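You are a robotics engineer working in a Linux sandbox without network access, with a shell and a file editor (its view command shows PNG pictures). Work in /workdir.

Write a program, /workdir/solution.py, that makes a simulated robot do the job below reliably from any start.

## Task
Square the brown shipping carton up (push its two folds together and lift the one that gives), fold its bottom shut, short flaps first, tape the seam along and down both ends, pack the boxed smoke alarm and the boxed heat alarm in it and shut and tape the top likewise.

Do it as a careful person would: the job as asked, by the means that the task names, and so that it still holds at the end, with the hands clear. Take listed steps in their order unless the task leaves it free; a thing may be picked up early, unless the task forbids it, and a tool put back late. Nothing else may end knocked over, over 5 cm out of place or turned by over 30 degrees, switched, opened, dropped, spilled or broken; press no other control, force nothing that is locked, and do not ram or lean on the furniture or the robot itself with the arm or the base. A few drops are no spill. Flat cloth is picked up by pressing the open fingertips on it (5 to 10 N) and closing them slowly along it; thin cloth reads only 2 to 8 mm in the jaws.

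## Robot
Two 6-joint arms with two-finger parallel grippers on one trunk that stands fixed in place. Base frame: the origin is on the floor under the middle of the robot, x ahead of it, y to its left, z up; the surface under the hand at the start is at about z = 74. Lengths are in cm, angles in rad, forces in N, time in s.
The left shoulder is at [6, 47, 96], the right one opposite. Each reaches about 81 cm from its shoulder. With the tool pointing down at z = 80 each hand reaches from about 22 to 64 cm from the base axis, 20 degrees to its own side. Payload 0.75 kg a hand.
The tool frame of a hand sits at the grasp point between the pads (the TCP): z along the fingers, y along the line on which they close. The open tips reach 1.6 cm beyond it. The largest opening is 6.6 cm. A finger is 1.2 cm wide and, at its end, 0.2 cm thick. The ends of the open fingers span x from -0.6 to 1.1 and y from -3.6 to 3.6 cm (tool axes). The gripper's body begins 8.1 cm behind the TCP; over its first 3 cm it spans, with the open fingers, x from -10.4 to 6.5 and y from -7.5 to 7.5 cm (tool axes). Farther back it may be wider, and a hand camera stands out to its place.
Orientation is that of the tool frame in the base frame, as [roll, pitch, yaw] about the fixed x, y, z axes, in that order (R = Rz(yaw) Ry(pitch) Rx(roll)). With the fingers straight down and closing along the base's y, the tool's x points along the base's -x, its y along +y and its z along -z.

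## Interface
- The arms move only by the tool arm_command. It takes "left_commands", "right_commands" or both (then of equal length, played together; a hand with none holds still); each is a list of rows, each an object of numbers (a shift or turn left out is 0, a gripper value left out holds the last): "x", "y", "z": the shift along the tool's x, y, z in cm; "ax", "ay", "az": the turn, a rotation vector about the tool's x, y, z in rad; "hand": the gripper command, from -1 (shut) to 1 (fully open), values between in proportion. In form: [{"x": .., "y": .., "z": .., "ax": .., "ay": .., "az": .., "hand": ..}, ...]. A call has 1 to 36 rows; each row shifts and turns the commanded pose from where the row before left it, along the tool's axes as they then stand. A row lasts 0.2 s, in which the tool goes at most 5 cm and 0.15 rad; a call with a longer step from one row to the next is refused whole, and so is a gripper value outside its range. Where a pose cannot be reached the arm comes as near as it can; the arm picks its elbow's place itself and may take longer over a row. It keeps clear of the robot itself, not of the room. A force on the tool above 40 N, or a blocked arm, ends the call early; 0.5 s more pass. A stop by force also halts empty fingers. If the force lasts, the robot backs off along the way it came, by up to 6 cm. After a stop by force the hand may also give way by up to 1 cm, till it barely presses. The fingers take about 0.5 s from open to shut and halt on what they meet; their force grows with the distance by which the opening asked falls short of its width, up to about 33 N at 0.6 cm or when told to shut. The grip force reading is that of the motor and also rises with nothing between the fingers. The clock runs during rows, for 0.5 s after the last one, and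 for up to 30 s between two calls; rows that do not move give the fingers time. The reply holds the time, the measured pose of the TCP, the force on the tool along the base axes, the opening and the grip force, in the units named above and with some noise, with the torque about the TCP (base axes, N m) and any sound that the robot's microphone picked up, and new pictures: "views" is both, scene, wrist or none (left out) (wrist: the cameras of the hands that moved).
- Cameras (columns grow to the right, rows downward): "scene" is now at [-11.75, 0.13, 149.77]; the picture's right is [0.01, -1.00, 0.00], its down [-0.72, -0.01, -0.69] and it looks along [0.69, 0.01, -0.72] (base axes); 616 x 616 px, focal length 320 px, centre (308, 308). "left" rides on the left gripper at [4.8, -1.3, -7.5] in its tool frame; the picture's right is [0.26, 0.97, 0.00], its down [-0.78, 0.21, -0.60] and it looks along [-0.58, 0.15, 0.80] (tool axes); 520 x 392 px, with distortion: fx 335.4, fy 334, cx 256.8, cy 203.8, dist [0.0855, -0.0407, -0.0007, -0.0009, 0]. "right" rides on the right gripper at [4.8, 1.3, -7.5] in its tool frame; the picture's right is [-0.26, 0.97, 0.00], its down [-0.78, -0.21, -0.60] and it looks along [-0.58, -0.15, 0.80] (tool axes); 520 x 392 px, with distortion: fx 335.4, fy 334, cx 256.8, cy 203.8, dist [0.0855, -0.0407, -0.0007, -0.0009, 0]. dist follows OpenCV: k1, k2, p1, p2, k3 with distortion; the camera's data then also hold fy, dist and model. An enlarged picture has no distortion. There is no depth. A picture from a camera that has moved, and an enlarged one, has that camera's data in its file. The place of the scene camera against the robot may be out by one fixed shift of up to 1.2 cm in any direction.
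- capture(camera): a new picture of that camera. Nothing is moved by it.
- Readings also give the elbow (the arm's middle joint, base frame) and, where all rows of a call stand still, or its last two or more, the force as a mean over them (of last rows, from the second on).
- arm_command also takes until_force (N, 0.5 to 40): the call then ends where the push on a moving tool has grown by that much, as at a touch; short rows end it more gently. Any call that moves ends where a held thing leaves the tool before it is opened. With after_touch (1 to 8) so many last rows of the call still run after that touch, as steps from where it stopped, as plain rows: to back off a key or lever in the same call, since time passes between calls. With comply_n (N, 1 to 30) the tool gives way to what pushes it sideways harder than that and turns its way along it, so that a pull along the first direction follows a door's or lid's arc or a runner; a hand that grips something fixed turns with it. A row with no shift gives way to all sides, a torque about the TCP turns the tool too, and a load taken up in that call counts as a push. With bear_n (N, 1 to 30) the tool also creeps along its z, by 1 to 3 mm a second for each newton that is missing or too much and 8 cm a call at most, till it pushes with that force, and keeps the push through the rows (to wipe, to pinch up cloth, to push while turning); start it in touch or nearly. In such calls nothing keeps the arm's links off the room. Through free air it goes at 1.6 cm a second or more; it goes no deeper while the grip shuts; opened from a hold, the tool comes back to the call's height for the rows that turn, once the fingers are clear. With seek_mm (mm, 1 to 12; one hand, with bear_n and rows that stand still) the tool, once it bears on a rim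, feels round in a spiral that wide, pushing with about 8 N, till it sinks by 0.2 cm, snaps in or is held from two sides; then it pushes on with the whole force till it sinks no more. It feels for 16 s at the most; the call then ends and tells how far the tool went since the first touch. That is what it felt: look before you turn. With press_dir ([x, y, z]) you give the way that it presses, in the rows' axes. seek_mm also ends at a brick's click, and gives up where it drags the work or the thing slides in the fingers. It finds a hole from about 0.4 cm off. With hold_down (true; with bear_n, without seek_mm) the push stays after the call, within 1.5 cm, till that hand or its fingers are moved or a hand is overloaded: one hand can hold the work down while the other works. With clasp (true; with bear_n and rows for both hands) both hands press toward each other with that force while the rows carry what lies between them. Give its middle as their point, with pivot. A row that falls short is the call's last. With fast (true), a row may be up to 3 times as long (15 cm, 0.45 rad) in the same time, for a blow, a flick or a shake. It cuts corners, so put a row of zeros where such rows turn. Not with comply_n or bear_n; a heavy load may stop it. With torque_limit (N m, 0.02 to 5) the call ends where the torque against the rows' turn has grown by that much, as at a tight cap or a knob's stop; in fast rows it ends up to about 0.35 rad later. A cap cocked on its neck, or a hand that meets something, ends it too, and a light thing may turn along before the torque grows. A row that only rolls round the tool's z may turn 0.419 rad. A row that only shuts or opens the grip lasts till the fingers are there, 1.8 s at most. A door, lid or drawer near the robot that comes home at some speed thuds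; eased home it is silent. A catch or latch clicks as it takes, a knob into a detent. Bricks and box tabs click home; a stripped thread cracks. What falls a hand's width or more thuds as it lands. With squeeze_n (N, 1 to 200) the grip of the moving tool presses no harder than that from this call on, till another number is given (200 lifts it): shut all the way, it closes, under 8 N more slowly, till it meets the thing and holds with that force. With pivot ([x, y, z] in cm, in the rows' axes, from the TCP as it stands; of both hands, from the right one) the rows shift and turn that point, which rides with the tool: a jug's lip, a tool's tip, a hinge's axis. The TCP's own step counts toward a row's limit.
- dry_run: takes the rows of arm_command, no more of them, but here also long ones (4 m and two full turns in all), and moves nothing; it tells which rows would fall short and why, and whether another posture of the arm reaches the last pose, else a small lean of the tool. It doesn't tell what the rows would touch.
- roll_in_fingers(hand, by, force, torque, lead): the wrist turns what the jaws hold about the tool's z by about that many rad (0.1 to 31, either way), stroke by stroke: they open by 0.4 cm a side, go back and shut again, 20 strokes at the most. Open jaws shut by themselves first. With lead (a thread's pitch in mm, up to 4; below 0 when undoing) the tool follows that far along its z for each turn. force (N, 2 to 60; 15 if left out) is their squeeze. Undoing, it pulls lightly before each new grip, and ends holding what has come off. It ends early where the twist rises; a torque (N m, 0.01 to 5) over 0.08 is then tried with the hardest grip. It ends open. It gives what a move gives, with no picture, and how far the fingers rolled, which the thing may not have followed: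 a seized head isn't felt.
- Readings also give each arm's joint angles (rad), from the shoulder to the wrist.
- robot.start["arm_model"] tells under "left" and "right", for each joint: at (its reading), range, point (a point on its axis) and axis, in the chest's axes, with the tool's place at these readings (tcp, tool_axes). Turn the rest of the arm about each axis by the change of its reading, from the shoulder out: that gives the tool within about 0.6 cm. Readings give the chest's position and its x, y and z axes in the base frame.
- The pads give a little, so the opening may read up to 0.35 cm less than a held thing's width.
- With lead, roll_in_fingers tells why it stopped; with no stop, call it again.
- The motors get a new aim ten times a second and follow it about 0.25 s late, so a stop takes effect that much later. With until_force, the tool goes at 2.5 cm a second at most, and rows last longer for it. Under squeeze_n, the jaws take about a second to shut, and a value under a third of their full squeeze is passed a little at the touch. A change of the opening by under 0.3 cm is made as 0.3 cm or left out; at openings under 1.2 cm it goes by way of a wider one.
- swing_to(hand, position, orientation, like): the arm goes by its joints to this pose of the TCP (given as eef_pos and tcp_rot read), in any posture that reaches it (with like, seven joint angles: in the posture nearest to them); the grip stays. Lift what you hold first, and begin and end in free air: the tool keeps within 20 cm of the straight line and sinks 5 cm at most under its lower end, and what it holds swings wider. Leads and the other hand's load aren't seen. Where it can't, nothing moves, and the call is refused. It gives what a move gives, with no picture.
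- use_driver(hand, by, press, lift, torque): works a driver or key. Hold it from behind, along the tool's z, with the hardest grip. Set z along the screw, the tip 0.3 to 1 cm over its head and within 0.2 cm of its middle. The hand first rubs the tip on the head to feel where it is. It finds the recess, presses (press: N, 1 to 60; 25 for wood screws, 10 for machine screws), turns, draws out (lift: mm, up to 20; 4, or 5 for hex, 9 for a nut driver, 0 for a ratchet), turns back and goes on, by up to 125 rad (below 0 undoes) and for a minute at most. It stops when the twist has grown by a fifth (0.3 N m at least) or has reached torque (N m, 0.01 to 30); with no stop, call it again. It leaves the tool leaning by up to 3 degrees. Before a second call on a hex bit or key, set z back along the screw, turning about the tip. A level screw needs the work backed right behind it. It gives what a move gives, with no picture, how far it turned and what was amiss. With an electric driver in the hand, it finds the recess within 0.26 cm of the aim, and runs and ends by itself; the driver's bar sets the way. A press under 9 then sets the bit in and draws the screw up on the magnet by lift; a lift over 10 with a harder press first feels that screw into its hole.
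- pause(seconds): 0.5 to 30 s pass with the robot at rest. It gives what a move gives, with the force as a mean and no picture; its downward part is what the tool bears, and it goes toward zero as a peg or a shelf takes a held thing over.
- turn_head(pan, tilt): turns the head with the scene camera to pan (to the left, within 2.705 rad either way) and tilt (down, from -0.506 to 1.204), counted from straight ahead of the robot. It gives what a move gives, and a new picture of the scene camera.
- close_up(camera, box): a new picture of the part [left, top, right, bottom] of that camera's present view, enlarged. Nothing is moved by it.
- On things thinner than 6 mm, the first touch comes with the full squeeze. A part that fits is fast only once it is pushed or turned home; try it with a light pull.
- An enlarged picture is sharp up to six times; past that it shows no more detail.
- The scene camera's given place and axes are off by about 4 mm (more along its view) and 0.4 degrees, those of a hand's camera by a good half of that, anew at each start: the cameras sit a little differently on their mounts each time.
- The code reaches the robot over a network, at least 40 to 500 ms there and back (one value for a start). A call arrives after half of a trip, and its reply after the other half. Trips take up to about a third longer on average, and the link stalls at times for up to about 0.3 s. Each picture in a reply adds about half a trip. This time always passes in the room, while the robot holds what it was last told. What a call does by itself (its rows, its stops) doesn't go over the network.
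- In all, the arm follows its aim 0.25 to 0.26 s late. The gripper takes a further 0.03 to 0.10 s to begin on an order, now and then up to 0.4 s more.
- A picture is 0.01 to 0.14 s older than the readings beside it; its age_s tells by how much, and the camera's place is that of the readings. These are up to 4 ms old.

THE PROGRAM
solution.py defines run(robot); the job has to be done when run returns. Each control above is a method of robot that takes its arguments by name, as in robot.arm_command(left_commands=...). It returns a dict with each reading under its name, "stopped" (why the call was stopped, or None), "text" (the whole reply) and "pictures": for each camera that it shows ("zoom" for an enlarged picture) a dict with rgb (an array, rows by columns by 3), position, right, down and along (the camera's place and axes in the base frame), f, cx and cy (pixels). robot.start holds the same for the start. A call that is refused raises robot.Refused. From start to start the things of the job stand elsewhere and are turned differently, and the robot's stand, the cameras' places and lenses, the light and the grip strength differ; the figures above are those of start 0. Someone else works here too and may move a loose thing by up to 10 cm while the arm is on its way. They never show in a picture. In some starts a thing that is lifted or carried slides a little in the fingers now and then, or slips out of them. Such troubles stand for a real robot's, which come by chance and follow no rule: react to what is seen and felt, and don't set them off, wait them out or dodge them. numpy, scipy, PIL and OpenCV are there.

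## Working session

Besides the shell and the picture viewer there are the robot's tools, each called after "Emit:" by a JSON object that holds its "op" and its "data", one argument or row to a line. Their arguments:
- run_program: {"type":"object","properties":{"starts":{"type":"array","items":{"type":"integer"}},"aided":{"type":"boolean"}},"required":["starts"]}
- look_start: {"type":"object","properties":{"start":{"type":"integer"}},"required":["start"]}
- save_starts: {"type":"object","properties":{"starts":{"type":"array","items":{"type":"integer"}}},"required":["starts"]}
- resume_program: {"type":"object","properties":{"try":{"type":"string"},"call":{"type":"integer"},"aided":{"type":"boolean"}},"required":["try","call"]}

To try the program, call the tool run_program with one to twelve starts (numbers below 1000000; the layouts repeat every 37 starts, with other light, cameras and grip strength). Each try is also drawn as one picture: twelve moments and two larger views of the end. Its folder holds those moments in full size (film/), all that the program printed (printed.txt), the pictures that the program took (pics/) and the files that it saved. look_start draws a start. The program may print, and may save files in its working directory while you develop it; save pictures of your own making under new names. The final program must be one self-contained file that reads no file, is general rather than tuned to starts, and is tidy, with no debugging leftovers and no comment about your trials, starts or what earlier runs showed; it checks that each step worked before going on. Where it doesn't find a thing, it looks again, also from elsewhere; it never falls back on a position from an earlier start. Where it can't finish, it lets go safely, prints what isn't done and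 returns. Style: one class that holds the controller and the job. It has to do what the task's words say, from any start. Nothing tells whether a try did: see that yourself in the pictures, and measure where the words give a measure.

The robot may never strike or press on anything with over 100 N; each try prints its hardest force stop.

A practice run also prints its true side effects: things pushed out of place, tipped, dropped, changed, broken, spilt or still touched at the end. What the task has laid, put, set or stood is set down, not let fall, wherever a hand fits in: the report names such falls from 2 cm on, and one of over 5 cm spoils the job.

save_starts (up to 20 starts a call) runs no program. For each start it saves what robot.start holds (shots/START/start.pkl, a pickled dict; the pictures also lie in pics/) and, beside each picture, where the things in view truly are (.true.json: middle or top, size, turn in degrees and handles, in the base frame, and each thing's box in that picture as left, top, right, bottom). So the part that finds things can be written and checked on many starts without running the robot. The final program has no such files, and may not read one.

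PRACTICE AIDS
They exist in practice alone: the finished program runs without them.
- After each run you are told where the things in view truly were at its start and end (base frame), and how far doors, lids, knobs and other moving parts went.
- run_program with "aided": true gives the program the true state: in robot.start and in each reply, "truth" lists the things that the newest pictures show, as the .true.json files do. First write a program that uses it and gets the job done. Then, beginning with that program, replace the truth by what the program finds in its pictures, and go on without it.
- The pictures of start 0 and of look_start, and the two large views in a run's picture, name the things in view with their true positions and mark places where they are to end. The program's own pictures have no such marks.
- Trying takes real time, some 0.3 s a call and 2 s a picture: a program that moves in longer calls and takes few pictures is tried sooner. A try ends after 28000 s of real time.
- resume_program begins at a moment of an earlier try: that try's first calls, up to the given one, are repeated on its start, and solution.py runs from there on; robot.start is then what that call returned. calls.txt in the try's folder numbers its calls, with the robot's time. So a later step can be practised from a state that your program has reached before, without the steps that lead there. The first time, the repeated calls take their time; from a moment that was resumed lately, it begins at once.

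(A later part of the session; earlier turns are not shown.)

```bash
cd /workdir && sed -n 1,370p src/e_job.py
```

```text
    # ------------------------------------------------------------------------ the boxes

    @staticmethod
    def on_box(place, grasp, height=0.0, jaw=0.0, weight=BOX_WEIGHT):
        """The aim for a grasp, which is given in the box's frame, with the box that high over the place."""
        return Aim(place.at(*grasp.pos) + height * UP, place.rot @ grasp.rot, jaw, np.r_[weight * UP, 0, 0, 0])

    def other_boxes(self, name):
        return [self.seen[other][1] for other in self.unpacked if other != name]

    def plan_parking(self, box, others, slot):
        """The hand, the grasp and the place in the slot with which a box is moved most easily."""
        outline, best = hand_outline(OPEN), None
        for hand, yaw, lean, tilt in product(SIDE, (0, 180), range(-50, 51, 10), (0, -8, 8)):
            grasp = Aim(vec(0, 0, BOX[2] - 1.8), rz(yaw) @ rx(tilt) @ ry(lean) @ DOWN)
            aim = self.on_box(box, grasp)
            taking = joint_margin(hand, [aim, aim.shifted(12 * UP)])
            if taking < 0.1:
                continue
            points = aim.pos + outline @ aim.rot.T
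            room = min([clearance(points, other, BOX) for other in others] + [points[:, 2].min() - TABLE])
            beyond = points[points[:, 2] < TABLE + 28, 0].max() - max(box.origin[0] + 4, 54)
            for place in (Place(slot, 90), Place(slot, -90)):
                margin = min(taking, joint_margin(hand, [self.on_box(place, grasp, h) for h in (0, 7)]))
                cost = (abs(lean) + 4 * abs(tilt) + 4 * max(beyond, 0) + 40 * max(1.5 - room, 0)
                        + 100 * max(0.4 - margin, 0))
                if margin > 0.1 and (best is None or cost < best[0]):
                    best = cost, hand, grasp, place
        if best is None:
            raise Trouble("a box is out of reach")
        return best[1:]

    def take_box(self, name, box, hand, grasp):
        """Takes a box, aiming by the hand's own camera at the last; gives the place that it had."""
        self.astray.add(name)
        self.travel(**{hand: self.on_box(box, grasp, 9, OPEN, 0)})
        self.move(**{hand: self.on_box(box, grasp, 6, OPEN, 0)})
        self.settle(hand)
        place, share = self.look_from(hand).fit(self.seen[name][0], box)
        self.note("q wrist", box.local(place.origin), place.yaw - box.yaw, share)
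        if share < 0.4 or place.distance(box) > 3 or abs(place.yaw - box.yaw) > 15:
            raise Trouble(f"the {name} has been moved")
        self.move(1.0, **{hand: self.on_box(place, grasp, 4.5, OPEN, 0)})
        self.settle(hand)
        self.move(1.0, **{hand: self.on_box(place, grasp, 0, OPEN, 0)})
        self.check_arrival(hand)
        self.grip(hand, BOX[1] - 0.2, lambda: self.carry_box(hand, grasp, place, 14))
        return place

    def carry_box(self, hand, grasp, place, height):
        self.travel(**{hand: self.on_box(place, grasp, height)})
        self.set_down(hand, grasp, place)

    def set_down(self, hand, grasp, place):
        self.move(1.0, **{hand: self.on_box(place, grasp, 1.0)})
        self.check_arrival(hand)
        self.settle(hand)
        self.move(0.5, **{hand: self.on_box(place, grasp, -0.3, weight=0)})
        self.release(hand)
        self.move(2.0, **{hand: self.on_box(place, grasp, 7, OPEN, 0)})

    @staticmethod
    def at_side(hand, box, posture, spot, gap=0.0, push=0.0):
        """The back of a shut finger on a side of a fallen box; the spot is y and z in the box's frame."""
        end = SIDE[hand] * np.sign(sin(box.yaw))
        return Aim.touching(box.at(end * (BOX[0] / 2 + gap), *spot), rz(wrap(box.yaw - 90, 180)) @ leaning(hand, 36, *posture),
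                            TIP, 0, push * (0.1 * UP - end * box.rot[:, 0]))

    def plan_tipping(self, box, others):
        """How much room the hands have to raise the box's end that is toward y, and their best postures."""
        def room(hand, posture):
            aims = [self.at_side(hand, box, posture, spot, gap) for spot in (*TIPPING, (0, 24)) for gap in (0, 5)]
            points = np.vstack([aim.pos + hand_outline(0) @ aim.rot.T for aim in aims])
            gaps = [clearance(points, other, BOX) for other in others] + [clearance(points, *DECK_BLOCK) - 0.5]
            return min(joint_margin(hand, aims), min(gaps) / 4)

        postures = {hand: max(product((-115, 115), range(-20, 21, 10)), key=partial(room, hand)) for hand in SIDE}
        return min(room(hand, posture) for hand, posture in postures.items()), postures

    def tip_up(self, name, box):
        """Lifts a fallen box by one end, at best its top, so that it swings upright; slides it if it lies awkwardly."""
        for quarter in (0, 90, -90, 180):
            frame = Place(box.origin, box.yaw + quarter)
            room, postures = self.plan_tipping(frame, self.other_boxes(name))
            self.note("q tipping", quarter, room, postures, loud=True)
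            if room > 0.12 and abs(sin(frame.yaw)) > 0.6:
                self.bands[name] = 0 if quarter else BAND
                return self.clasp(name, lambda *args: {hand: self.at_side(hand, frame, postures[hand], *args)
                                                       for hand in SIDE}, TIPPING, 12)
        x, y, z = box.origin
        goal = Place(vec(4, np.copysign(12, y), z) if z > DECK - 1 else vec(38, min(y, 10), z), box.yaw)
        hand = "left" if y > 0 else "right"
        self.drag(name, box, goal, {hand: ((0, 0, BOX[1]), box.rot.T @ leaning(hand, 25, 0, -10))}, 2.5)

    def park(self, name):
        """Stands a box that has been found in the slot on the deck that is farther from the other box."""
        box, others = self.seen[name][1], self.other_boxes(name)
        slot = max(SLOTS, key=lambda slot: sum(np.linalg.norm(slot - other.origin) for other in others))
        hand, grasp, place = self.plan_parking(box, others, slot)
        box = self.take_box(name, box, hand, grasp)
        self.move(2.0, **{hand: self.on_box(box, grasp, DECK + 3 - box.origin[2])})
        self.carry_box(hand, grasp, place, 3)
        self.go_home(hand)
        self.astray.remove(name)

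    def park_boxes(self):
        """Sees to it that the boxes that are not yet packed stand in the slots, out of the way of the carton."""
        def is_parked(box):
            return abs(sin(box.yaw)) > 0.95 and min(np.linalg.norm(box.origin - slot) for slot in SLOTS) < 3

        def turn_of(name):
            x, _, z = boxes[name].origin
            return z < DECK - 1, name in fallen, x

        for _ in range(9):
            fallen = {name: box for name in self.astray if (box := self.find_fallen(name))}
            boxes = {name: fallen.get(name) or self.find_box(name) for name in self.unpacked}
            waiting = [name for name, box in boxes.items() if name in fallen or not is_parked(box)]
            if not waiting:
                return
            name = min(waiting, key=turn_of)
            if name in fallen:
                self.tip_up(name, boxes[name])
            else:
                self.park(name)
        raise Trouble("the boxes could not be set aside")

    def is_packed(self, name):
        """Whether the colour of a box's top shows inside the open carton."""
        self.centre("top")
        tops = self.carton.level(TABLE + 2 * BOARD + BOX[2])
        view = self.look(tops.origin, 18)
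        spots = tops.origin + cuboid(range(-8, 9), range(-11, 12), [0]) @ tops.rot.T
        self.note("packed", name, np.sum(view.sample(view.evidence[BOXES[name]], spots) > 0.5))
        return np.sum(view.sample(view.evidence[BOXES[name]], spots) > 0.5) > 8

    def measure_box(self, name, grasp):
        """How a box sits in the right hand, which took it with that grasp."""
        view = self.look(self.aim["right"].pos - 3 * UP, 13)
        held, share = view.fit_grasp(self.seen[name][0], self.measured("right"), grasp)
        self.note("box held", held.pos - grasp.pos, np.degrees(rotvec(held.rot @ grasp.rot.T)), share)
        if share < 0.2 or held.steps_to(grasp, 1.8, 0.15) > 1:
            raise Trouble(f"the {name} has slid in the fingers")
        return held

    def pack_box(self, name, along, grasp):
        """Stands a box in the carton, that far along the seam from its middle."""
        if self.is_packed(name):
            return
        self.park_boxes()
        box = self.seen[name][1]
        box = Place(box.origin, wrap(box.yaw - 90, 180) + 90)
        entry, place = (Place(self.carton.at(0, y, 0), self.carton.yaw + 90).level(TABLE + 2 * BOARD)
                        for y in (min(0.7 * along, 0), along))
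        box = self.take_box(name, box, "right", grasp)
        self.move(2.0, right=self.on_box(box, grasp, 14))
        self.travel(right=self.on_box(entry, grasp, 22.7))
        grasp = self.measure_box(name, grasp)
        self.confirm("carton")
        self.move(1.5, right=[self.on_box(entry, grasp, 14), self.on_box(place, grasp, 12)])
        self.settle("right")
        self.note("over", self.tool_point("right", np.zeros(3)))
        self.set_down("right", grasp, place)
        self.move(right=self.on_box(entry, grasp, 18, OPEN, 0))
        self.go_home("right")
        if not self.is_packed(name):
            raise Trouble(f"the {name} is not in the carton")

    def pack(self):
        self.persist(self.spread_long_flaps)
        self.persist(self.park_boxes)
        for along, offset, lean in ((5.7, 0, 20), (-5.7, 1.7, 0)):
            name = max(self.unpacked, key=lambda name: self.seen[name][1].origin[0])
            self.persist(self.pack_box, name, along, Aim(vec(offset, 0, BOX[2] - 1.5), rz(-90) @ leaning("right", lean)))
            self.unpacked.remove(name)
            self.astray.discard(name)

    # ------------------------------------------------------------------------ squaring up

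    def drag_flat(self, flat, angle, goal):
        """Slides the flat carton with both hands, which turns it too, or else with the one that reaches it."""
        def reaches(hand, spot, rot):
            aim = Aim.touching(flat.at(*spot), flat.rot @ rot, LOWER_CORNER)
            return joint_margin(hand, [aim, aim.shifted(14 * UP)]) > 0.1

        contacts = {hand: ((-2, 11 * side - 1, 1.3), leaning(hand, 30)) for hand, side in SIDE.items()}
        if not all(reaches(hand, *contacts[hand]) for hand in SIDE):
            contacts = {hand: ((-2, -1, 1.3), rot) for hand, (spot, rot) in contacts.items() if reaches(hand, spot, rot)}
        if not contacts:
            raise Trouble("the flat carton is out of reach")
        self.drag("carton", flat, goal, contacts, 2.5 + WIDTH * sin(angle))

    def lay_out(self):
        """Brings the carton, unless it is well open, to where both hands get at its folds."""
        goal = Place(vec(38, max(-12, self.find_gun().origin[1] + 37.5), TABLE), 0)
        for _ in range(7):
            tube, angle = self.find_tube()
            if angle > 35 or tube.distance(goal) < 2 + angle / 4 and abs(tube.yaw) < 5 + angle / 4:
                return tube, angle
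            self.drag_flat(tube, angle, goal)
        raise Trouble("the flat carton could not be laid out")

    @staticmethod
    def at_fold(hand, fold, across, height, force=(0, 0, 0), lean=27):
        """Shut fingertips that far from the left fold and over the table."""
        return Aim.touching(fold.at(0, -across, height), fold.rot @ leaning(hand, lean), UPPER_CORNER, 0,
                            fold.rot @ vec(*force))

    def flank(self, tube):
        """Stands the fingertips on the table beside both folds; gives the place of the left ones."""
        def both(height):
            return {"left": self.at_fold("left", fold, -0.8, height), "right": self.at_fold("right", fold, FLAT + 2, height)}

        fold = Place(tube.at(0, FLAT / 2, 0), tube.yaw)
        self.travel(**both(16))
        self.move(2.0, **both(1.3))
        self.settle(*SIDE)
        self.confirm("carton")
        self.touch_down(*SIDE)
        return Place(fold.at(0, fold.local(self.tool_point("left", UPPER_CORNER))[1], 0), fold.yaw)

    def break_open(self, fold, rise):
        """Pushes the folds together and lifts the right one; the tip meets it `rise` over the table."""
        def both(press, right):
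            return {"left": self.at_fold("left", fold, 0, stop, press), "right": self.at_fold("right", fold, *right)}

        def tip(hand):
            return fold.local(self.tool_point(hand, UPPER_CORNER))[2]

        def swung(angle, radius, push=0):
            return both((0, -push / 2, -5), (LENGTH + radius * cos(angle), level + BOARD + radius * sin(angle),
                                             (0, push, 0), min(45, 20 + 0.7 * angle)))

        stop, level = tip("left"), tip("right") - 1.2 * sin(27)
        height = level + rise
        for _ in range(4):
            self.move(0.6, right=[self.at_fold("right", fold, FLAT + gap, height) for gap in (3.2, 1.4)])
            error = tip("right") - level - rise
            self.note("q approach", error)
            if abs(error) < 0.08:
                break
            height -= 0.8 * error
        self.move(0.6, right=self.at_fold("right", fold, FLAT, height, (0, 2, 0)))
        self.move(**both((0, -10, -6), (FLAT - 0.5, height, (0, 18, 0))))
        self.note("q pushed", stop, level, tip("left"), tip("right"))
        self.move(0.4, right=self.at_fold("right", fold, FLAT - 0.6, level + 3.2, (0, 18, 0)))
        self.move_both([swung(20, 17, 8), swung(35, 16.5), swung(50, 16.3), swung(60, 16.3)], 1.0)
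        self.note("swung", fold.local(self.tool_point("right", UPPER_CORNER)))
        self.move(1.5, right=[self.at_fold("right", fold, LENGTH + r * cos(a), r * sin(a), lean=45)
                              for a, r in ((48, 17.5), (35, 17.5), (22, 17.8), (14, 19), (18, 22))])

    @staticmethod
    def astride(fold, angle, jaw=2.6, back=0.0, push=0.0, press=0.0):
        """The right jaws astride the corner that was the right fold, with the walls at that angle."""
        lean = min(45, 90 - angle / 2)
        outward = vec(sin(angle), -cos(angle))
        along, closing = vec(-sin(lean), -cos(lean)), vec(-cos(lean), sin(lean))
        corner = vec(LENGTH, BOARD) + WIDTH * vec(cos(angle), sin(angle))
        face = corner + BOARD * outward
        if lean < 90 - angle:
            normal, offset = closing, closing @ face + jaw / 2
        else:
            normal, offset = outward, outward @ (face + closing * jaw / 2)
        tips = np.linalg.solve([vec(0, 1), normal], [corner[1] + BOARD - closing[1] * jaw / 2, offset])
        across, height = tips - back * along
        return Aim.touching(fold.at(0, -across, height), fold.rot @ rx(lean) @ DOWN, TIP, jaw,
                            fold.rot @ vec(0, push, -press))

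    def bend_square(self, fold, angle):
        """Swings the walls well past upright, so that they spring back to it.

        Up to upright the left hand keeps the carton from sliding, then the right one by pressing on it.
        """
        def swung(angles):
            return [self.astride(fold, a, push=np.interp(a, [angle, angle + 15, 50, 90], [0, 7, 7, 4])) for a in angles]

        self.travel(right=self.astride(fold, angle, back=9))
        self.move(1.0, right=self.astride(fold, angle))
        self.move(1.5, right=swung(np.linspace(angle, 60, 8)[1:]))
        self.note("bend 60", self.miss("right"), fold.local(self.tool_point("left", UPPER_CORNER)))
        self.move(left=self.at_fold("left", fold, 0, 0.9, (0, 0, -5), 49))
        self.move(1.0, right=swung(range(65, 86, 5)))
        self.note("bend 85", self.miss("right"), fold.local(self.tool_point("left", UPPER_CORNER)))
        fold = Place(fold.at(0, fold.local(self.tool_point("left", UPPER_CORNER))[1], 0), fold.yaw)
        self.move(0.7, right=[self.astride(fold, 90, push=4)] + [self.astride(fold, 92, jaw, push=4) for jaw in (3.4, 4.2, 5)])
        self.note("bend open", self.miss("right"), fold.local(self.tool_point("left", UPPER_CORNER)))
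        self.move(right=self.astride(fold, 92, 5, push=4, press=14))
        self.note("bend pressed", self.miss("right"), fold.local(self.tool_point("left", UPPER_CORNER)))
        self.move(left=[self.at_fold("left", fold, *point, lean=49) for point in ((-0.3, 1), (-4, 3), (-9, 25))])
        self.go_home("left")
        self.note("bend alone", self.miss("right"))
        self.move(1.5, right=[self.astride(fold, a, 5, press=np.interp(a, [95, 120], [14, 4])) for a in range(97, 138, 5)])
        self.note("bent", self.miss("right"))
        self.reply = self.robot.pause(seconds=3)
        self.move(1.5, right=[self.astride(fold, a, 5, press=2) for a in range(132, 86, -5)])
        self.lift(8, "right")
        self.go_home("right")

    def square_up(self):
        tube, angle = self.lay_out()
        if angle < 75:
            fold = self.flank(tube)
            if angle < AJAR:
                self.break_open(fold, next(self.rises))
            self.lift(12, "right")
            tube, angle = self.find_tube((tube, angle + 8))
            if angle < AJAR:
                raise Trouble("the carton did not open")
            self.bend_square(Place(tube.at(0, FLAT / 2, 0), tube.yaw), max(angle, 10))
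            tube, angle = self.find_tube((tube, 88))
        if abs(angle - 90) > 15:
            raise Trouble("the carton did not stay square")

    # ------------------------------------------------------------------------ turning the carton

    def tumble(self, start, first, end):
        """Clasps the end walls at `start` and stands the carton at the work place with that end up.

        On the way the hands, and with them the carton, pitch about the seam's line from the angle `first`.
        """
        def clasping(stage, gap=0.0, push=0.0):
            place, pitch = stage
            return {hand: Aim.touching(place.at(0, side * (END + gap), 0), place.rot @ ry(pitch) @ leaning(hand, 75, 180),
                                       UPPER_CORNER, jaw, place.rot @ vec(0, -side * push, 0.04 * push))
                    for hand, side in SIDE.items()}

        height, last, jaw = CLASPS[end]
        aloft = WORK.level(TABLE + 19.5 if first != last else height + 3)
        way = [(start, first), (start.raised(3), first)]
        way += [(aloft, pitch) for pitch in np.linspace(first, last, 1 + abs(last - first) // 5)]
        self.clasp("carton", clasping, way + [(WORK.level(height + rise), last) for rise in (1, -0.3)], 12)
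        self.carton = WORK

    def stand_up(self):
        """Stands the lying tube on end, its bottom flaps up."""
        tube, angle = self.find_tube()
        self.tumble(Place(tube.at(0, WIDTH / 2 * (1 - cos(angle)), FLANK), tube.yaw), -90, "bottom")

    def turn_over(self):
        self.slide(WORK, "bottom")
        self.tumble(self.carton.raised(-8.7), 90, "top")

    def centre(self, end):
        """Sees to it that the open carton stands at the work place."""
        height, pitch, _ = CLASPS[end]
        for _ in range(3):
            self.find_carton(end, is_open=True)
            if self.carton.distance(WORK) < 3 and abs(self.carton.yaw) < 9:
                return
            self.tumble(self.carton.level(height), pitch, end)
        raise Trouble("the carton could not be put in place")

    @staticmethod
    def at_corners(place, gap=0.0, push=0.0):
        """Each hand's open fingertips either side of one of two opposite corners."""
        twist, aims = 24, {}
        for hand, side in SIDE.items():
            middle = side * vec(FLANK + gap - OPEN / 2 * cos(twist), END + gap - OPEN / 2 * sin(twist), 0)
            aims[hand] = Aim.touching(place.at(*middle) - 2.2 * UP, place.rot @ rz(-twist) @ leaning(hand, 26),
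                                      UPPER_CORNER, OPEN, -push * place.rot @ unit(middle * vec(0.5, 1, 0)))
        return aims

    def slide(self, goal, end):
        """Slides and turns the carton on the table."""
        goal = goal.level(HINGES[end])
        for leeway in (1, 1, 1.3, 1.6, 2, 2):
            self.find_carton(end)
            start = self.carton
            if start.distance(goal) < 1.5 * leeway and abs(start.yaw - goal.yaw) < 4.5 * leeway:
```

```bash
cd /workdir && sed -n 371,740p src/e_job.py
```

```text
                return
            self.travel(**self.at_corners(start.raised(4), 2))
            self.move(2.0, **self.at_corners(start, 1.5))
            self.confirm("carton")
            shares = np.linspace(0, 1, 2 + int(abs(goal.yaw - start.yaw) / 5))
            self.move(1.0, **self.at_corners(start))
            self.move_both([self.at_corners(start.toward(goal, share), 0, 3) for share in shares], 1.2)
            self.note("slide moved", *[goal.local(self.tool_point(hand, UPPER_CORNER)) for hand in SIDE])
            self.move_both([self.at_corners(goal), self.at_corners(goal, 1.5)], 1.0)
            self.carton = goal
            self.move(**self.at_corners(self.carton.raised(4), 2))
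            self.go_home(*SIDE)
        raise Trouble("the carton could not be turned on the table")

    # ------------------------------------------------------------------------ folding

    @staticmethod
    def on_flap(hinge, angle, radius, off=0.0):
        """Distance from the carton's middle and height of a point on a flap's outer face."""
        off += BOARD / 2
        return hinge - radius * sin(angle) + off * cos(angle), radius * cos(angle) + off * sin(angle)

    def fold_short_flaps(self, limit):
        """Creases both and leaves the open right jaws on them, a finger on each; gives their way out."""
        carton, lane, hinge = self.carton, 4.5, LENGTH / 2 + BOARD / 2

        def right(angle, radius, tip, lean, push=0.0, off=0.0):
            along, height = self.on_flap(hinge, angle, radius, off)
            return Aim.touching(carton.at(lane, -along, height), carton.rot @ rx(lean) @ DOWN, tip, OPEN,
                                carton.rot @ vec(0, push * cos(angle), -push * sin(angle)))

        def by_tip(angle, push=0.0, off=0.0):
            return right(angle, 6.5, vec(0, -3.4, 1.6), np.interp(angle, [0, 100], [42, 20]), push, off + 0.1)

        def by_rim(angle, push=0.0):
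            return right(angle, FLAP, vec(0, -4.55, -1.0), np.interp(angle, [50, 95], [40, 22]), push)

        def pair(angle, off=0.0):
            push = 0 if off else np.interp(angle, [0, 15], [0, 3])
            left = self.on_flap(hinge, angle, np.interp(angle, [0, 90], [6.3, 4.8]), off + 0.7 * cos(angle) ** 2)
            return {"left": Aim.touching(carton.at(lane, *left), carton.rot @ leaning("left", 45), vec(0.4, 0, 1.6), 0,
                                         carton.rot @ vec(0, -push * cos(angle), -push * sin(angle))),
                    "right": by_tip(angle, push, off)}

        self.travel(**{hand: aim.shifted(8 * UP) for hand, aim in pair(0, 4).items()})
        self.move(**pair(0, 4))
        self.settle(*SIDE)
        self.confirm("carton")
        self.move_both([pair(angle) for angle in np.linspace(0, 95, 16)], 1.5)
        self.note("short")
        self.move(1.5, right=[by_tip(angle) for angle in (80, 65, 50)] + [by_tip(50, off=3), by_rim(50).shifted(2 * UP)])
        self.settle("right")
        self.note("released")
        self.move(1.0, right=[by_rim(angle, np.interp(angle, [50, 90, 97], [0, 2.5, 5])) for angle in np.linspace(50, limit, 7)])
        self.move(left=[Aim.touching(carton.at(*point), carton.rot @ leaning("left", 45), TIP)
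                        for point in ((lane, 11, 4), (lane, 16, 12))])
        self.note("wedge", carton.local(self.tool_point("right", vec(0, 3.4, 1.6))))
        return [by_rim(limit).shifted(carton.rot @ vec(0, *shift)) for shift in ((0, 1.5), (0, 4), (-5, 13))]

    def on_long_flap(self, hand, angle, radius, along, off):
        """A point on the near flap for the left hand, or on the far one for the right, toward the hand's end."""
        across, height = self.on_flap(FLANK - BOARD / 2, angle, radius, off)
        return self.carton.at(-SIDE[hand] * across, SIDE[hand] * along, BOARD + height)

    def pinching(self, hand, grasp, angle, jaw=0.0, back=0.0):
        """A grasp of a long flap is given by how far along the seam it is, and by the hand's lean and roll."""
        along, lean, roll = grasp
        rot = self.carton.rot @ leaning(hand, lean, roll, SIDE[hand] * angle)
        return Aim(self.on_long_flap(hand, angle, 7.3, along, -BOARD / 2) - back * rot[:, 2], rot, jaw)

    def crease(self, grasp, angles, *hands):
        """Takes long flaps between the pads at the first angle and bends them through the others."""
        def at(*args):
            return {hand: self.pinching(hand, grasp, *args) for hand in hands}

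        self.travel(**{hand: aim.shifted(5 * UP) for hand, aim in at(angles[0], 6, 7).items()})
        self.move(**at(angles[0], 6, 5))
        self.settle(*hands)
        if len(hands) == 2:
            self.confirm("carton")
        self.move(1.5, **at(angles[0], 6))
        self.play({hand: [aim] * 3 for hand, aim in at(angles[0]).items()})
        self.note("pinched", [self.opening(hand) for hand in hands])
        if not all(0.12 < self.opening(hand) < 0.6 for hand in hands):
            raise Trouble("a long flap was missed")
        self.move_both([at(angle) for angle in angles], 1.2)

    def spread_long_flaps(self):
        """Bends them outward, so that they stand in the way of neither a box nor the short flaps."""
        grasp = 7, 30, 0
        self.centre("top")
        self.crease(grasp, (0, -7, -15, -22, -15, -9), *SIDE)
        self.play({hand: [self.pinching(hand, grasp, -9, 3)] * 3 for hand in SIDE})
        self.move(2.0, **{hand: self.pinching(hand, grasp, -9, 3, 6) for hand in SIDE})
        self.go_home(*SIDE)
        self.note("spread")

    def fold_long_flap(self, hand, withdrawal=None):
        """Folds the hand's flap and leaves the hand on it.

        A flap that is merely pushed takes the light carton along. So it is bent between the pads,
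        and then pressed down by the outer finger while the inner one stands before its rim.
        """
        carton, side = self.carton, SIDE[hand]
        grasp = 10.3, 64, 90 - 90 * side

        def pressing(angle, forward_lean, jaw, push):
            rot = carton.rot @ leaning(hand, *grasp[1:], side * forward_lean)
            return Aim.touching(self.on_long_flap(hand, angle, 6.1, 9.1, 0), rot,
                                TIP + side * vec(0.6, -jaw / 2, 0), jaw, -push * UP)

        self.crease(grasp, range(-5, 61, 5), hand)
        self.note("long creased")
        self.move(1.0, **{hand: [pressing(61, 56, 1.3, 2), pressing(63, 40, 2.4, 3), pressing(66, 20, 3.8, 4),
                                 pressing(74, 0, 4.4, 4)]})
        self.note("long", carton.local(self.tool_point(hand, TIP)))
        if withdrawal:
            self.move(1.5, right=withdrawal)
        self.move(0.7, **{hand: [pressing(82, -6, 4.4, 6), pressing(90, -10, 4.4, 8)]})
        self.move(0.4, **{hand: [pressing(90, -10, jaw, 8) for jaw in (3.4, 2.4, 1.3)]})
        self.note("long shut", carton.local(self.tool_point(hand, TIP)))
        if self.miss(hand)[2] > 1.2:
            raise Trouble("a long flap did not go down")

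    def fold_shut(self, end):
        """Leaves the long flaps ajar, as they spring back, with the short ones under them."""
        self.centre(end)
        self.fold_long_flap("left", self.fold_short_flaps(102 if end == "bottom" else 97))
        self.fold_long_flap("right")
        self.lift(12, *SIDE)
        self.go_home(*SIDE)
        bend = self.find_carton(end)
        self.note("folded", bend)
        if bend < 30:
            raise Trouble("the flaps did not stay folded")

    # ------------------------------------------------------------------------ taping

    @staticmethod
    def gun_aim(place, height=0.0, jaw=0.0, weight=GUN_WEIGHT):
        """The right hand on the handle of the gun, which is that high over the place."""
        return Aim.touching(place.at(*GUN_MIDDLE) + height * UP, place.rot @ GUN_GRASP.rot,
                            (GUN_MIDDLE - GUN_GRASP.pos) @ GUN_GRASP.rot, jaw, weight * UP)

    def within_reach(self, gun):
        """The gun turned about its handle by as little as keeps the forearm's joint off its limit."""
        handle = gun.at(*GUN_GRASP.pos)
        for twist in (0, 6, 12, 18, -6, -12, -18):
            place = Place(handle + rz(twist) @ (gun.origin - handle), gun.yaw + twist)
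            if joint_margin("right", [self.gun_aim(place, height) for height in (0, 7, 30)]) > 0.12:
                return place
        raise Trouble("the tape gun is out of reach")

    def take_gun(self, gun):
        place = self.within_reach(gun)
        hover, grasp = (self.gun_aim(place, height, 5.5, 0) for height in (7, 0))
        self.travel(right=hover.shifted(14 * UP))
        self.move(right=hover)
        self.settle("right")
        self.confirm("tape gun")
        self.move(1.0, right=grasp)
        self.settle("right")
        self.grip("right", HANDLE, self.return_gun)
        self.gun_grasp = GUN_GRASP
        self.move(1.0, right=self.gun_aim(place, 6))
        self.move(right=self.gun_aim(place, 30))

    def return_gun(self):
        place = self.within_reach(self.gun_home)
        self.travel(right=self.gun_aim(place, 30))
        self.move(right=self.gun_aim(place, 3))
        self.settle("right")
        self.move(0.5, right=self.gun_aim(place, 0.6 + self.gun_grasp.pos[2] - GUN_GRASP.pos[2]))
        self.touch_down("right")
        self.release("right", 5.5)
        self.move(2.0, right=self.aim["right"].shifted(20 * UP))
        self.go_home("right")

    @property
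    def roller(self):
        return (GUN_ROLLER - self.gun_grasp.pos) @ self.gun_grasp.rot

    def rolling(self, along, height, tilt, force=(0, 0), frame=None):
        """The gun upright, tilted forward by `tilt`, its roller at that point of the seam's plane."""
        frame = frame or self.carton
        gun = frame.rot @ rx(-tilt) @ -np.eye(3)[::-1]
        push = frame.rot @ vec(0, *force)
        give = GUN_GIVE * (push @ gun[:, 1]) * gun[:, 1]
        aim = Aim.touching(frame.at(0, along, height) + give, gun @ self.gun_grasp.rot, self.roller, 0, push)
        weight = np.r_[GUN_WEIGHT * UP, np.cross(gun @ (GUN_MIDDLE - self.gun_grasp.pos), GUN_WEIGHT * UP) / 100]
        return aim._replace(wrench=aim.wrench + weight)

    def measure_gun(self):
        """Holds the gun upright and edge on to the camera, and sees how it sits in the fingers."""
        self.gun_grasp = GUN_GRASP._replace(rot=ry(-GUN_SAG) @ GUN_GRASP.rot)
        self.travel(right=self.rolling(0, 0, 0, frame=Place(vec(38, -40, TABLE + 14), 51)))
        view = self.look(self.aim["right"].pos - 4 * UP, 21)
        self.gun_grasp, share = view.fit_grasp(gun_shape, self.measured("right"), self.gun_grasp)
        self.note("gun held", self.gun_grasp.pos, np.degrees(rotvec(self.gun_grasp.rot @ GUN_GRASP.rot.T)), share)
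        sag = np.degrees(np.linalg.norm(rotvec(self.gun_grasp.rot @ GUN_GRASP.rot.T)))
        if share < 0.25 or sag > 13 or np.linalg.norm(self.gun_grasp.pos - GUN_GRASP.pos) > 1.6:
            raise Trouble("the tape gun has slid in the fingers")

    def roll(self, *legs, speed=0.8, limit=2.8):
        """Rolls through the legs; gives how far the roller ends from the last one (along, height)."""
        self.move(speed, right=[self.rolling(*leg) for leg in legs])
        aim = self.aim["right"]
        miss = (self.tool_point("right", self.roller) - aim.pos - aim.rot @ self.roller) @ self.carton.rot
        self.note("roll", np.round(legs[-1][:3], 1), miss)
        if np.linalg.norm(miss) > limit:
            raise Trouble("the roller left its track")
        return miss[1:]

    def hold_from_side(self):
        def aim(x, y, z, push=0):
            return Aim.touching(self.carton.at(x, y, z), self.carton.rot @ rz(120) @ leaning("right", 40),
                                LOWER_CORNER, 0, -push * UP)

        self.lift(3, "left")
        self.move(left=self.aim["left"].shifted(self.carton.rot @ vec(0, 8, 6)))
        self.travel(left=aim(7, 9, 9))
        self.move(1.5, left=[aim(6, 4, 3), aim(6, 4, 0.6), aim(6, 4, 0.6, 12)])

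    def roll_up(self):
        """Sticks the tape low on the first end wall and rolls up over its edge; gives the roller's place there."""
        wall, press = -END - ROLLER, (8, 0)
        start = self.rolling(wall - 3, 3, 0)
        self.travel(right=start.shifted(vec(-3, -10, 0)))
        self.move(2.0, right=[start, self.rolling(wall - 2, TAIL, -5)])
        self.settle("right")
        self.heard.clear()
        wall += self.roll((wall, TAIL, -5), (wall, TAIL, -5, press))[0]
        wall += self.roll((wall, TAIL, -5, press), (wall, -1.5, -5, press))[0]
        for height in np.arange(0, 3.7, 0.4):
            if self.roll((wall, height, -5, press), limit=7)[0] > 2:
                break
        if self.heard[-2:] != ["rip", "rip"]:
            raise Trouble("the tape did not stick to the first end wall")
        self.heard.clear()
        top = ROLLER + 1.5 * BOARD
        top += self.roll((wall + 3.2, height, -5), (wall + 3.2, top, -5, (0, -8)))[1]
        return wall + END + ROLLER, top

    def roll_over(self, edge, top):
        """Rolls on until the roller has dropped over the far edge; gives its place on the wall below."""
        levels = [0.0]
        for beyond in (-1.5, *np.arange(-0.7, 3, 0.5)):
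            ahead, above = self.roll((edge + beyond, top, np.interp(beyond, [-1.5, -0.7], [50, 56]), (0, -8)), limit=4.5)
            if above < -1.1 or levels[-1] - 0.2 < above < max(levels) - 0.7:
                self.note("far edge")
                return edge + beyond + ahead - 0.75
            levels.append(above)
        raise Trouble("the roller did not get to the end of the seam")

    def roll_down(self, wall, top):
        """Rolls down the far wall, and tilts the gun back until its blade cuts."""
        press, low = (-8, 0), top - ROLLER - 1.5 * BOARD + TAIL
        wall += self.roll((wall, top - 1.6, 62, (-4, -3)), (wall, top - 2.5, 65, press))[0]
        if "snap" in self.heard:
            raise Trouble("the tape broke")
        self.heard.clear()
        miss = self.roll((wall, low, 65, press))
        if "rip" not in self.heard:
            raise Trouble("the tape did not stick to the far end wall")
        wall, low = vec(wall, low) + miss * vec(1, -1)
        self.heard.clear()
        for tilt in (56, *range(48, 20, -4)):
            self.roll((wall, low, tilt, (-5, 0)), limit=4)
            if "snap" in self.heard:
                break
        self.roll((wall + 1, low, tilt), (wall + 3, low, tilt), (wall + 3, 6, 30), speed=1.5)

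    def lay_tape(self):
        self.measure_gun()
        middle, top = self.roll_up()
        top += self.roll((middle - 3, top, -5, (1, -8)))[1]
        self.note("on top")
        self.hold_from_side()
        top += self.roll((middle + 5, top, 17, (1, -8)), (middle + 9, top, 35, (1, -8)))[1]
        self.roll_down(self.roll_over(middle + END, top), top)

    def hold_shut(self):
        """Presses both long flaps down with the open left fingertips, near the end of the seam."""
        def aim(height, push=0.0):
            return Aim.touching(self.carton.at(0, 7.5, 0.6 + height), self.carton.rot @ leaning("left", 35),
                                LOWER_CORNER, OPEN, -push * UP)

        self.travel(left=aim(12))
        self.move(left=aim(7.5))
        self.confirm("carton")
        self.move(1.2, left=[aim(5), aim(2.5, 5), aim(0, 9), aim(0, 12)])
        self.note("held shut", self.carton.local(self.tool_point("left", LOWER_CORNER)))

    def tape(self, end):
        if end not in self.taped:
            self.slide(TAPING, end)
            self.hold_shut()
            self.find_carton(end)
            self.take_gun(self.find_gun())
            self.lay_tape()
            self.taped.add(end)
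            self.lift(5, "left")
            self.go_home("left")
            self.move(right=self.rolling(0, 8, 30))
            self.return_gun()
        if not self.shows_tape(end):
            self.taped.remove(end)
            raise Trouble("the tape has a gap")
        self.tidy_gun()

    def tidy_gun(self):
        """Makes sure that the gun lies as it did at first."""
        for tries_left in (2, 1, 0):
            gun = self.find_gun()
            if gun.distance(self.gun_home) < 3.5 and abs(wrap(gun.yaw - self.gun_home.yaw)) < 22:
                return
            if tries_left:
                self.take_gun(gun)
                self.return_gun()
        raise Trouble("the tape gun is not back in its place")

    def shows_tape(self, end):
        """Whether tape shows all along the seam and down the end wall that faces the camera."""
        self.find_carton(end)
        view = self.look(self.carton.origin, 18)
        strip = [(y, 1.5 * BOARD) for y in range(-11, 12)] + [(END, z) for z in (-1.5, -3, -4.5)]
        seen = [view.sample(view.evidence["tape"], np.array([self.carton.at(x, y, z) for x in (-1, 0, 1)])).mean()
                for y, z in strip]
        self.note("taped", np.round(seen, 1).min())
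        return min(seen) > 0

    # ------------------------------------------------------------------------ the job

    def get_ready(self):
        for hand in SIDE:
            self.swing(hand, self.reading(hand).shifted(UP))
        self.go_home(*SIDE)
        self.calibrate()
        self.gun_home = self.find_gun()

    def steps(self):
        return [("getting ready", self.get_ready),
                ("setting the boxes aside", lambda: self.persist(self.park_boxes, tries=6)),
                ("squaring the carton up", lambda: self.persist(self.square_up, tries=8)),
                ("standing the carton bottom up", lambda: self.persist(self.stand_up)),
                ("folding the bottom shut", lambda: self.persist(self.fold_shut, "bottom")),
                ("taping the bottom", lambda: self.persist(self.tape, "bottom", tries=5)),
                ("turning the carton over", lambda: self.persist(self.turn_over)),
                ("packing the alarms", self.pack),
                ("folding the top shut", lambda: self.persist(self.fold_shut, "top")),
                ("taping the top", lambda: self.persist(self.tape, "top", tries=5))]

    def run(self):
        steps = self.steps()
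        for index, (_, step) in enumerate(steps):
            try:
                step()
            except (Trouble, self.robot.Refused) as trouble:
                print(f"Not done, because {trouble}: " + ", ".join(name for name, _ in steps[index:]) + ".")
                with suppress(Trouble, self.robot.Refused):
                    self.clear_hands()
                return


def run(robot):
    CartonPacker(robot).run()
```

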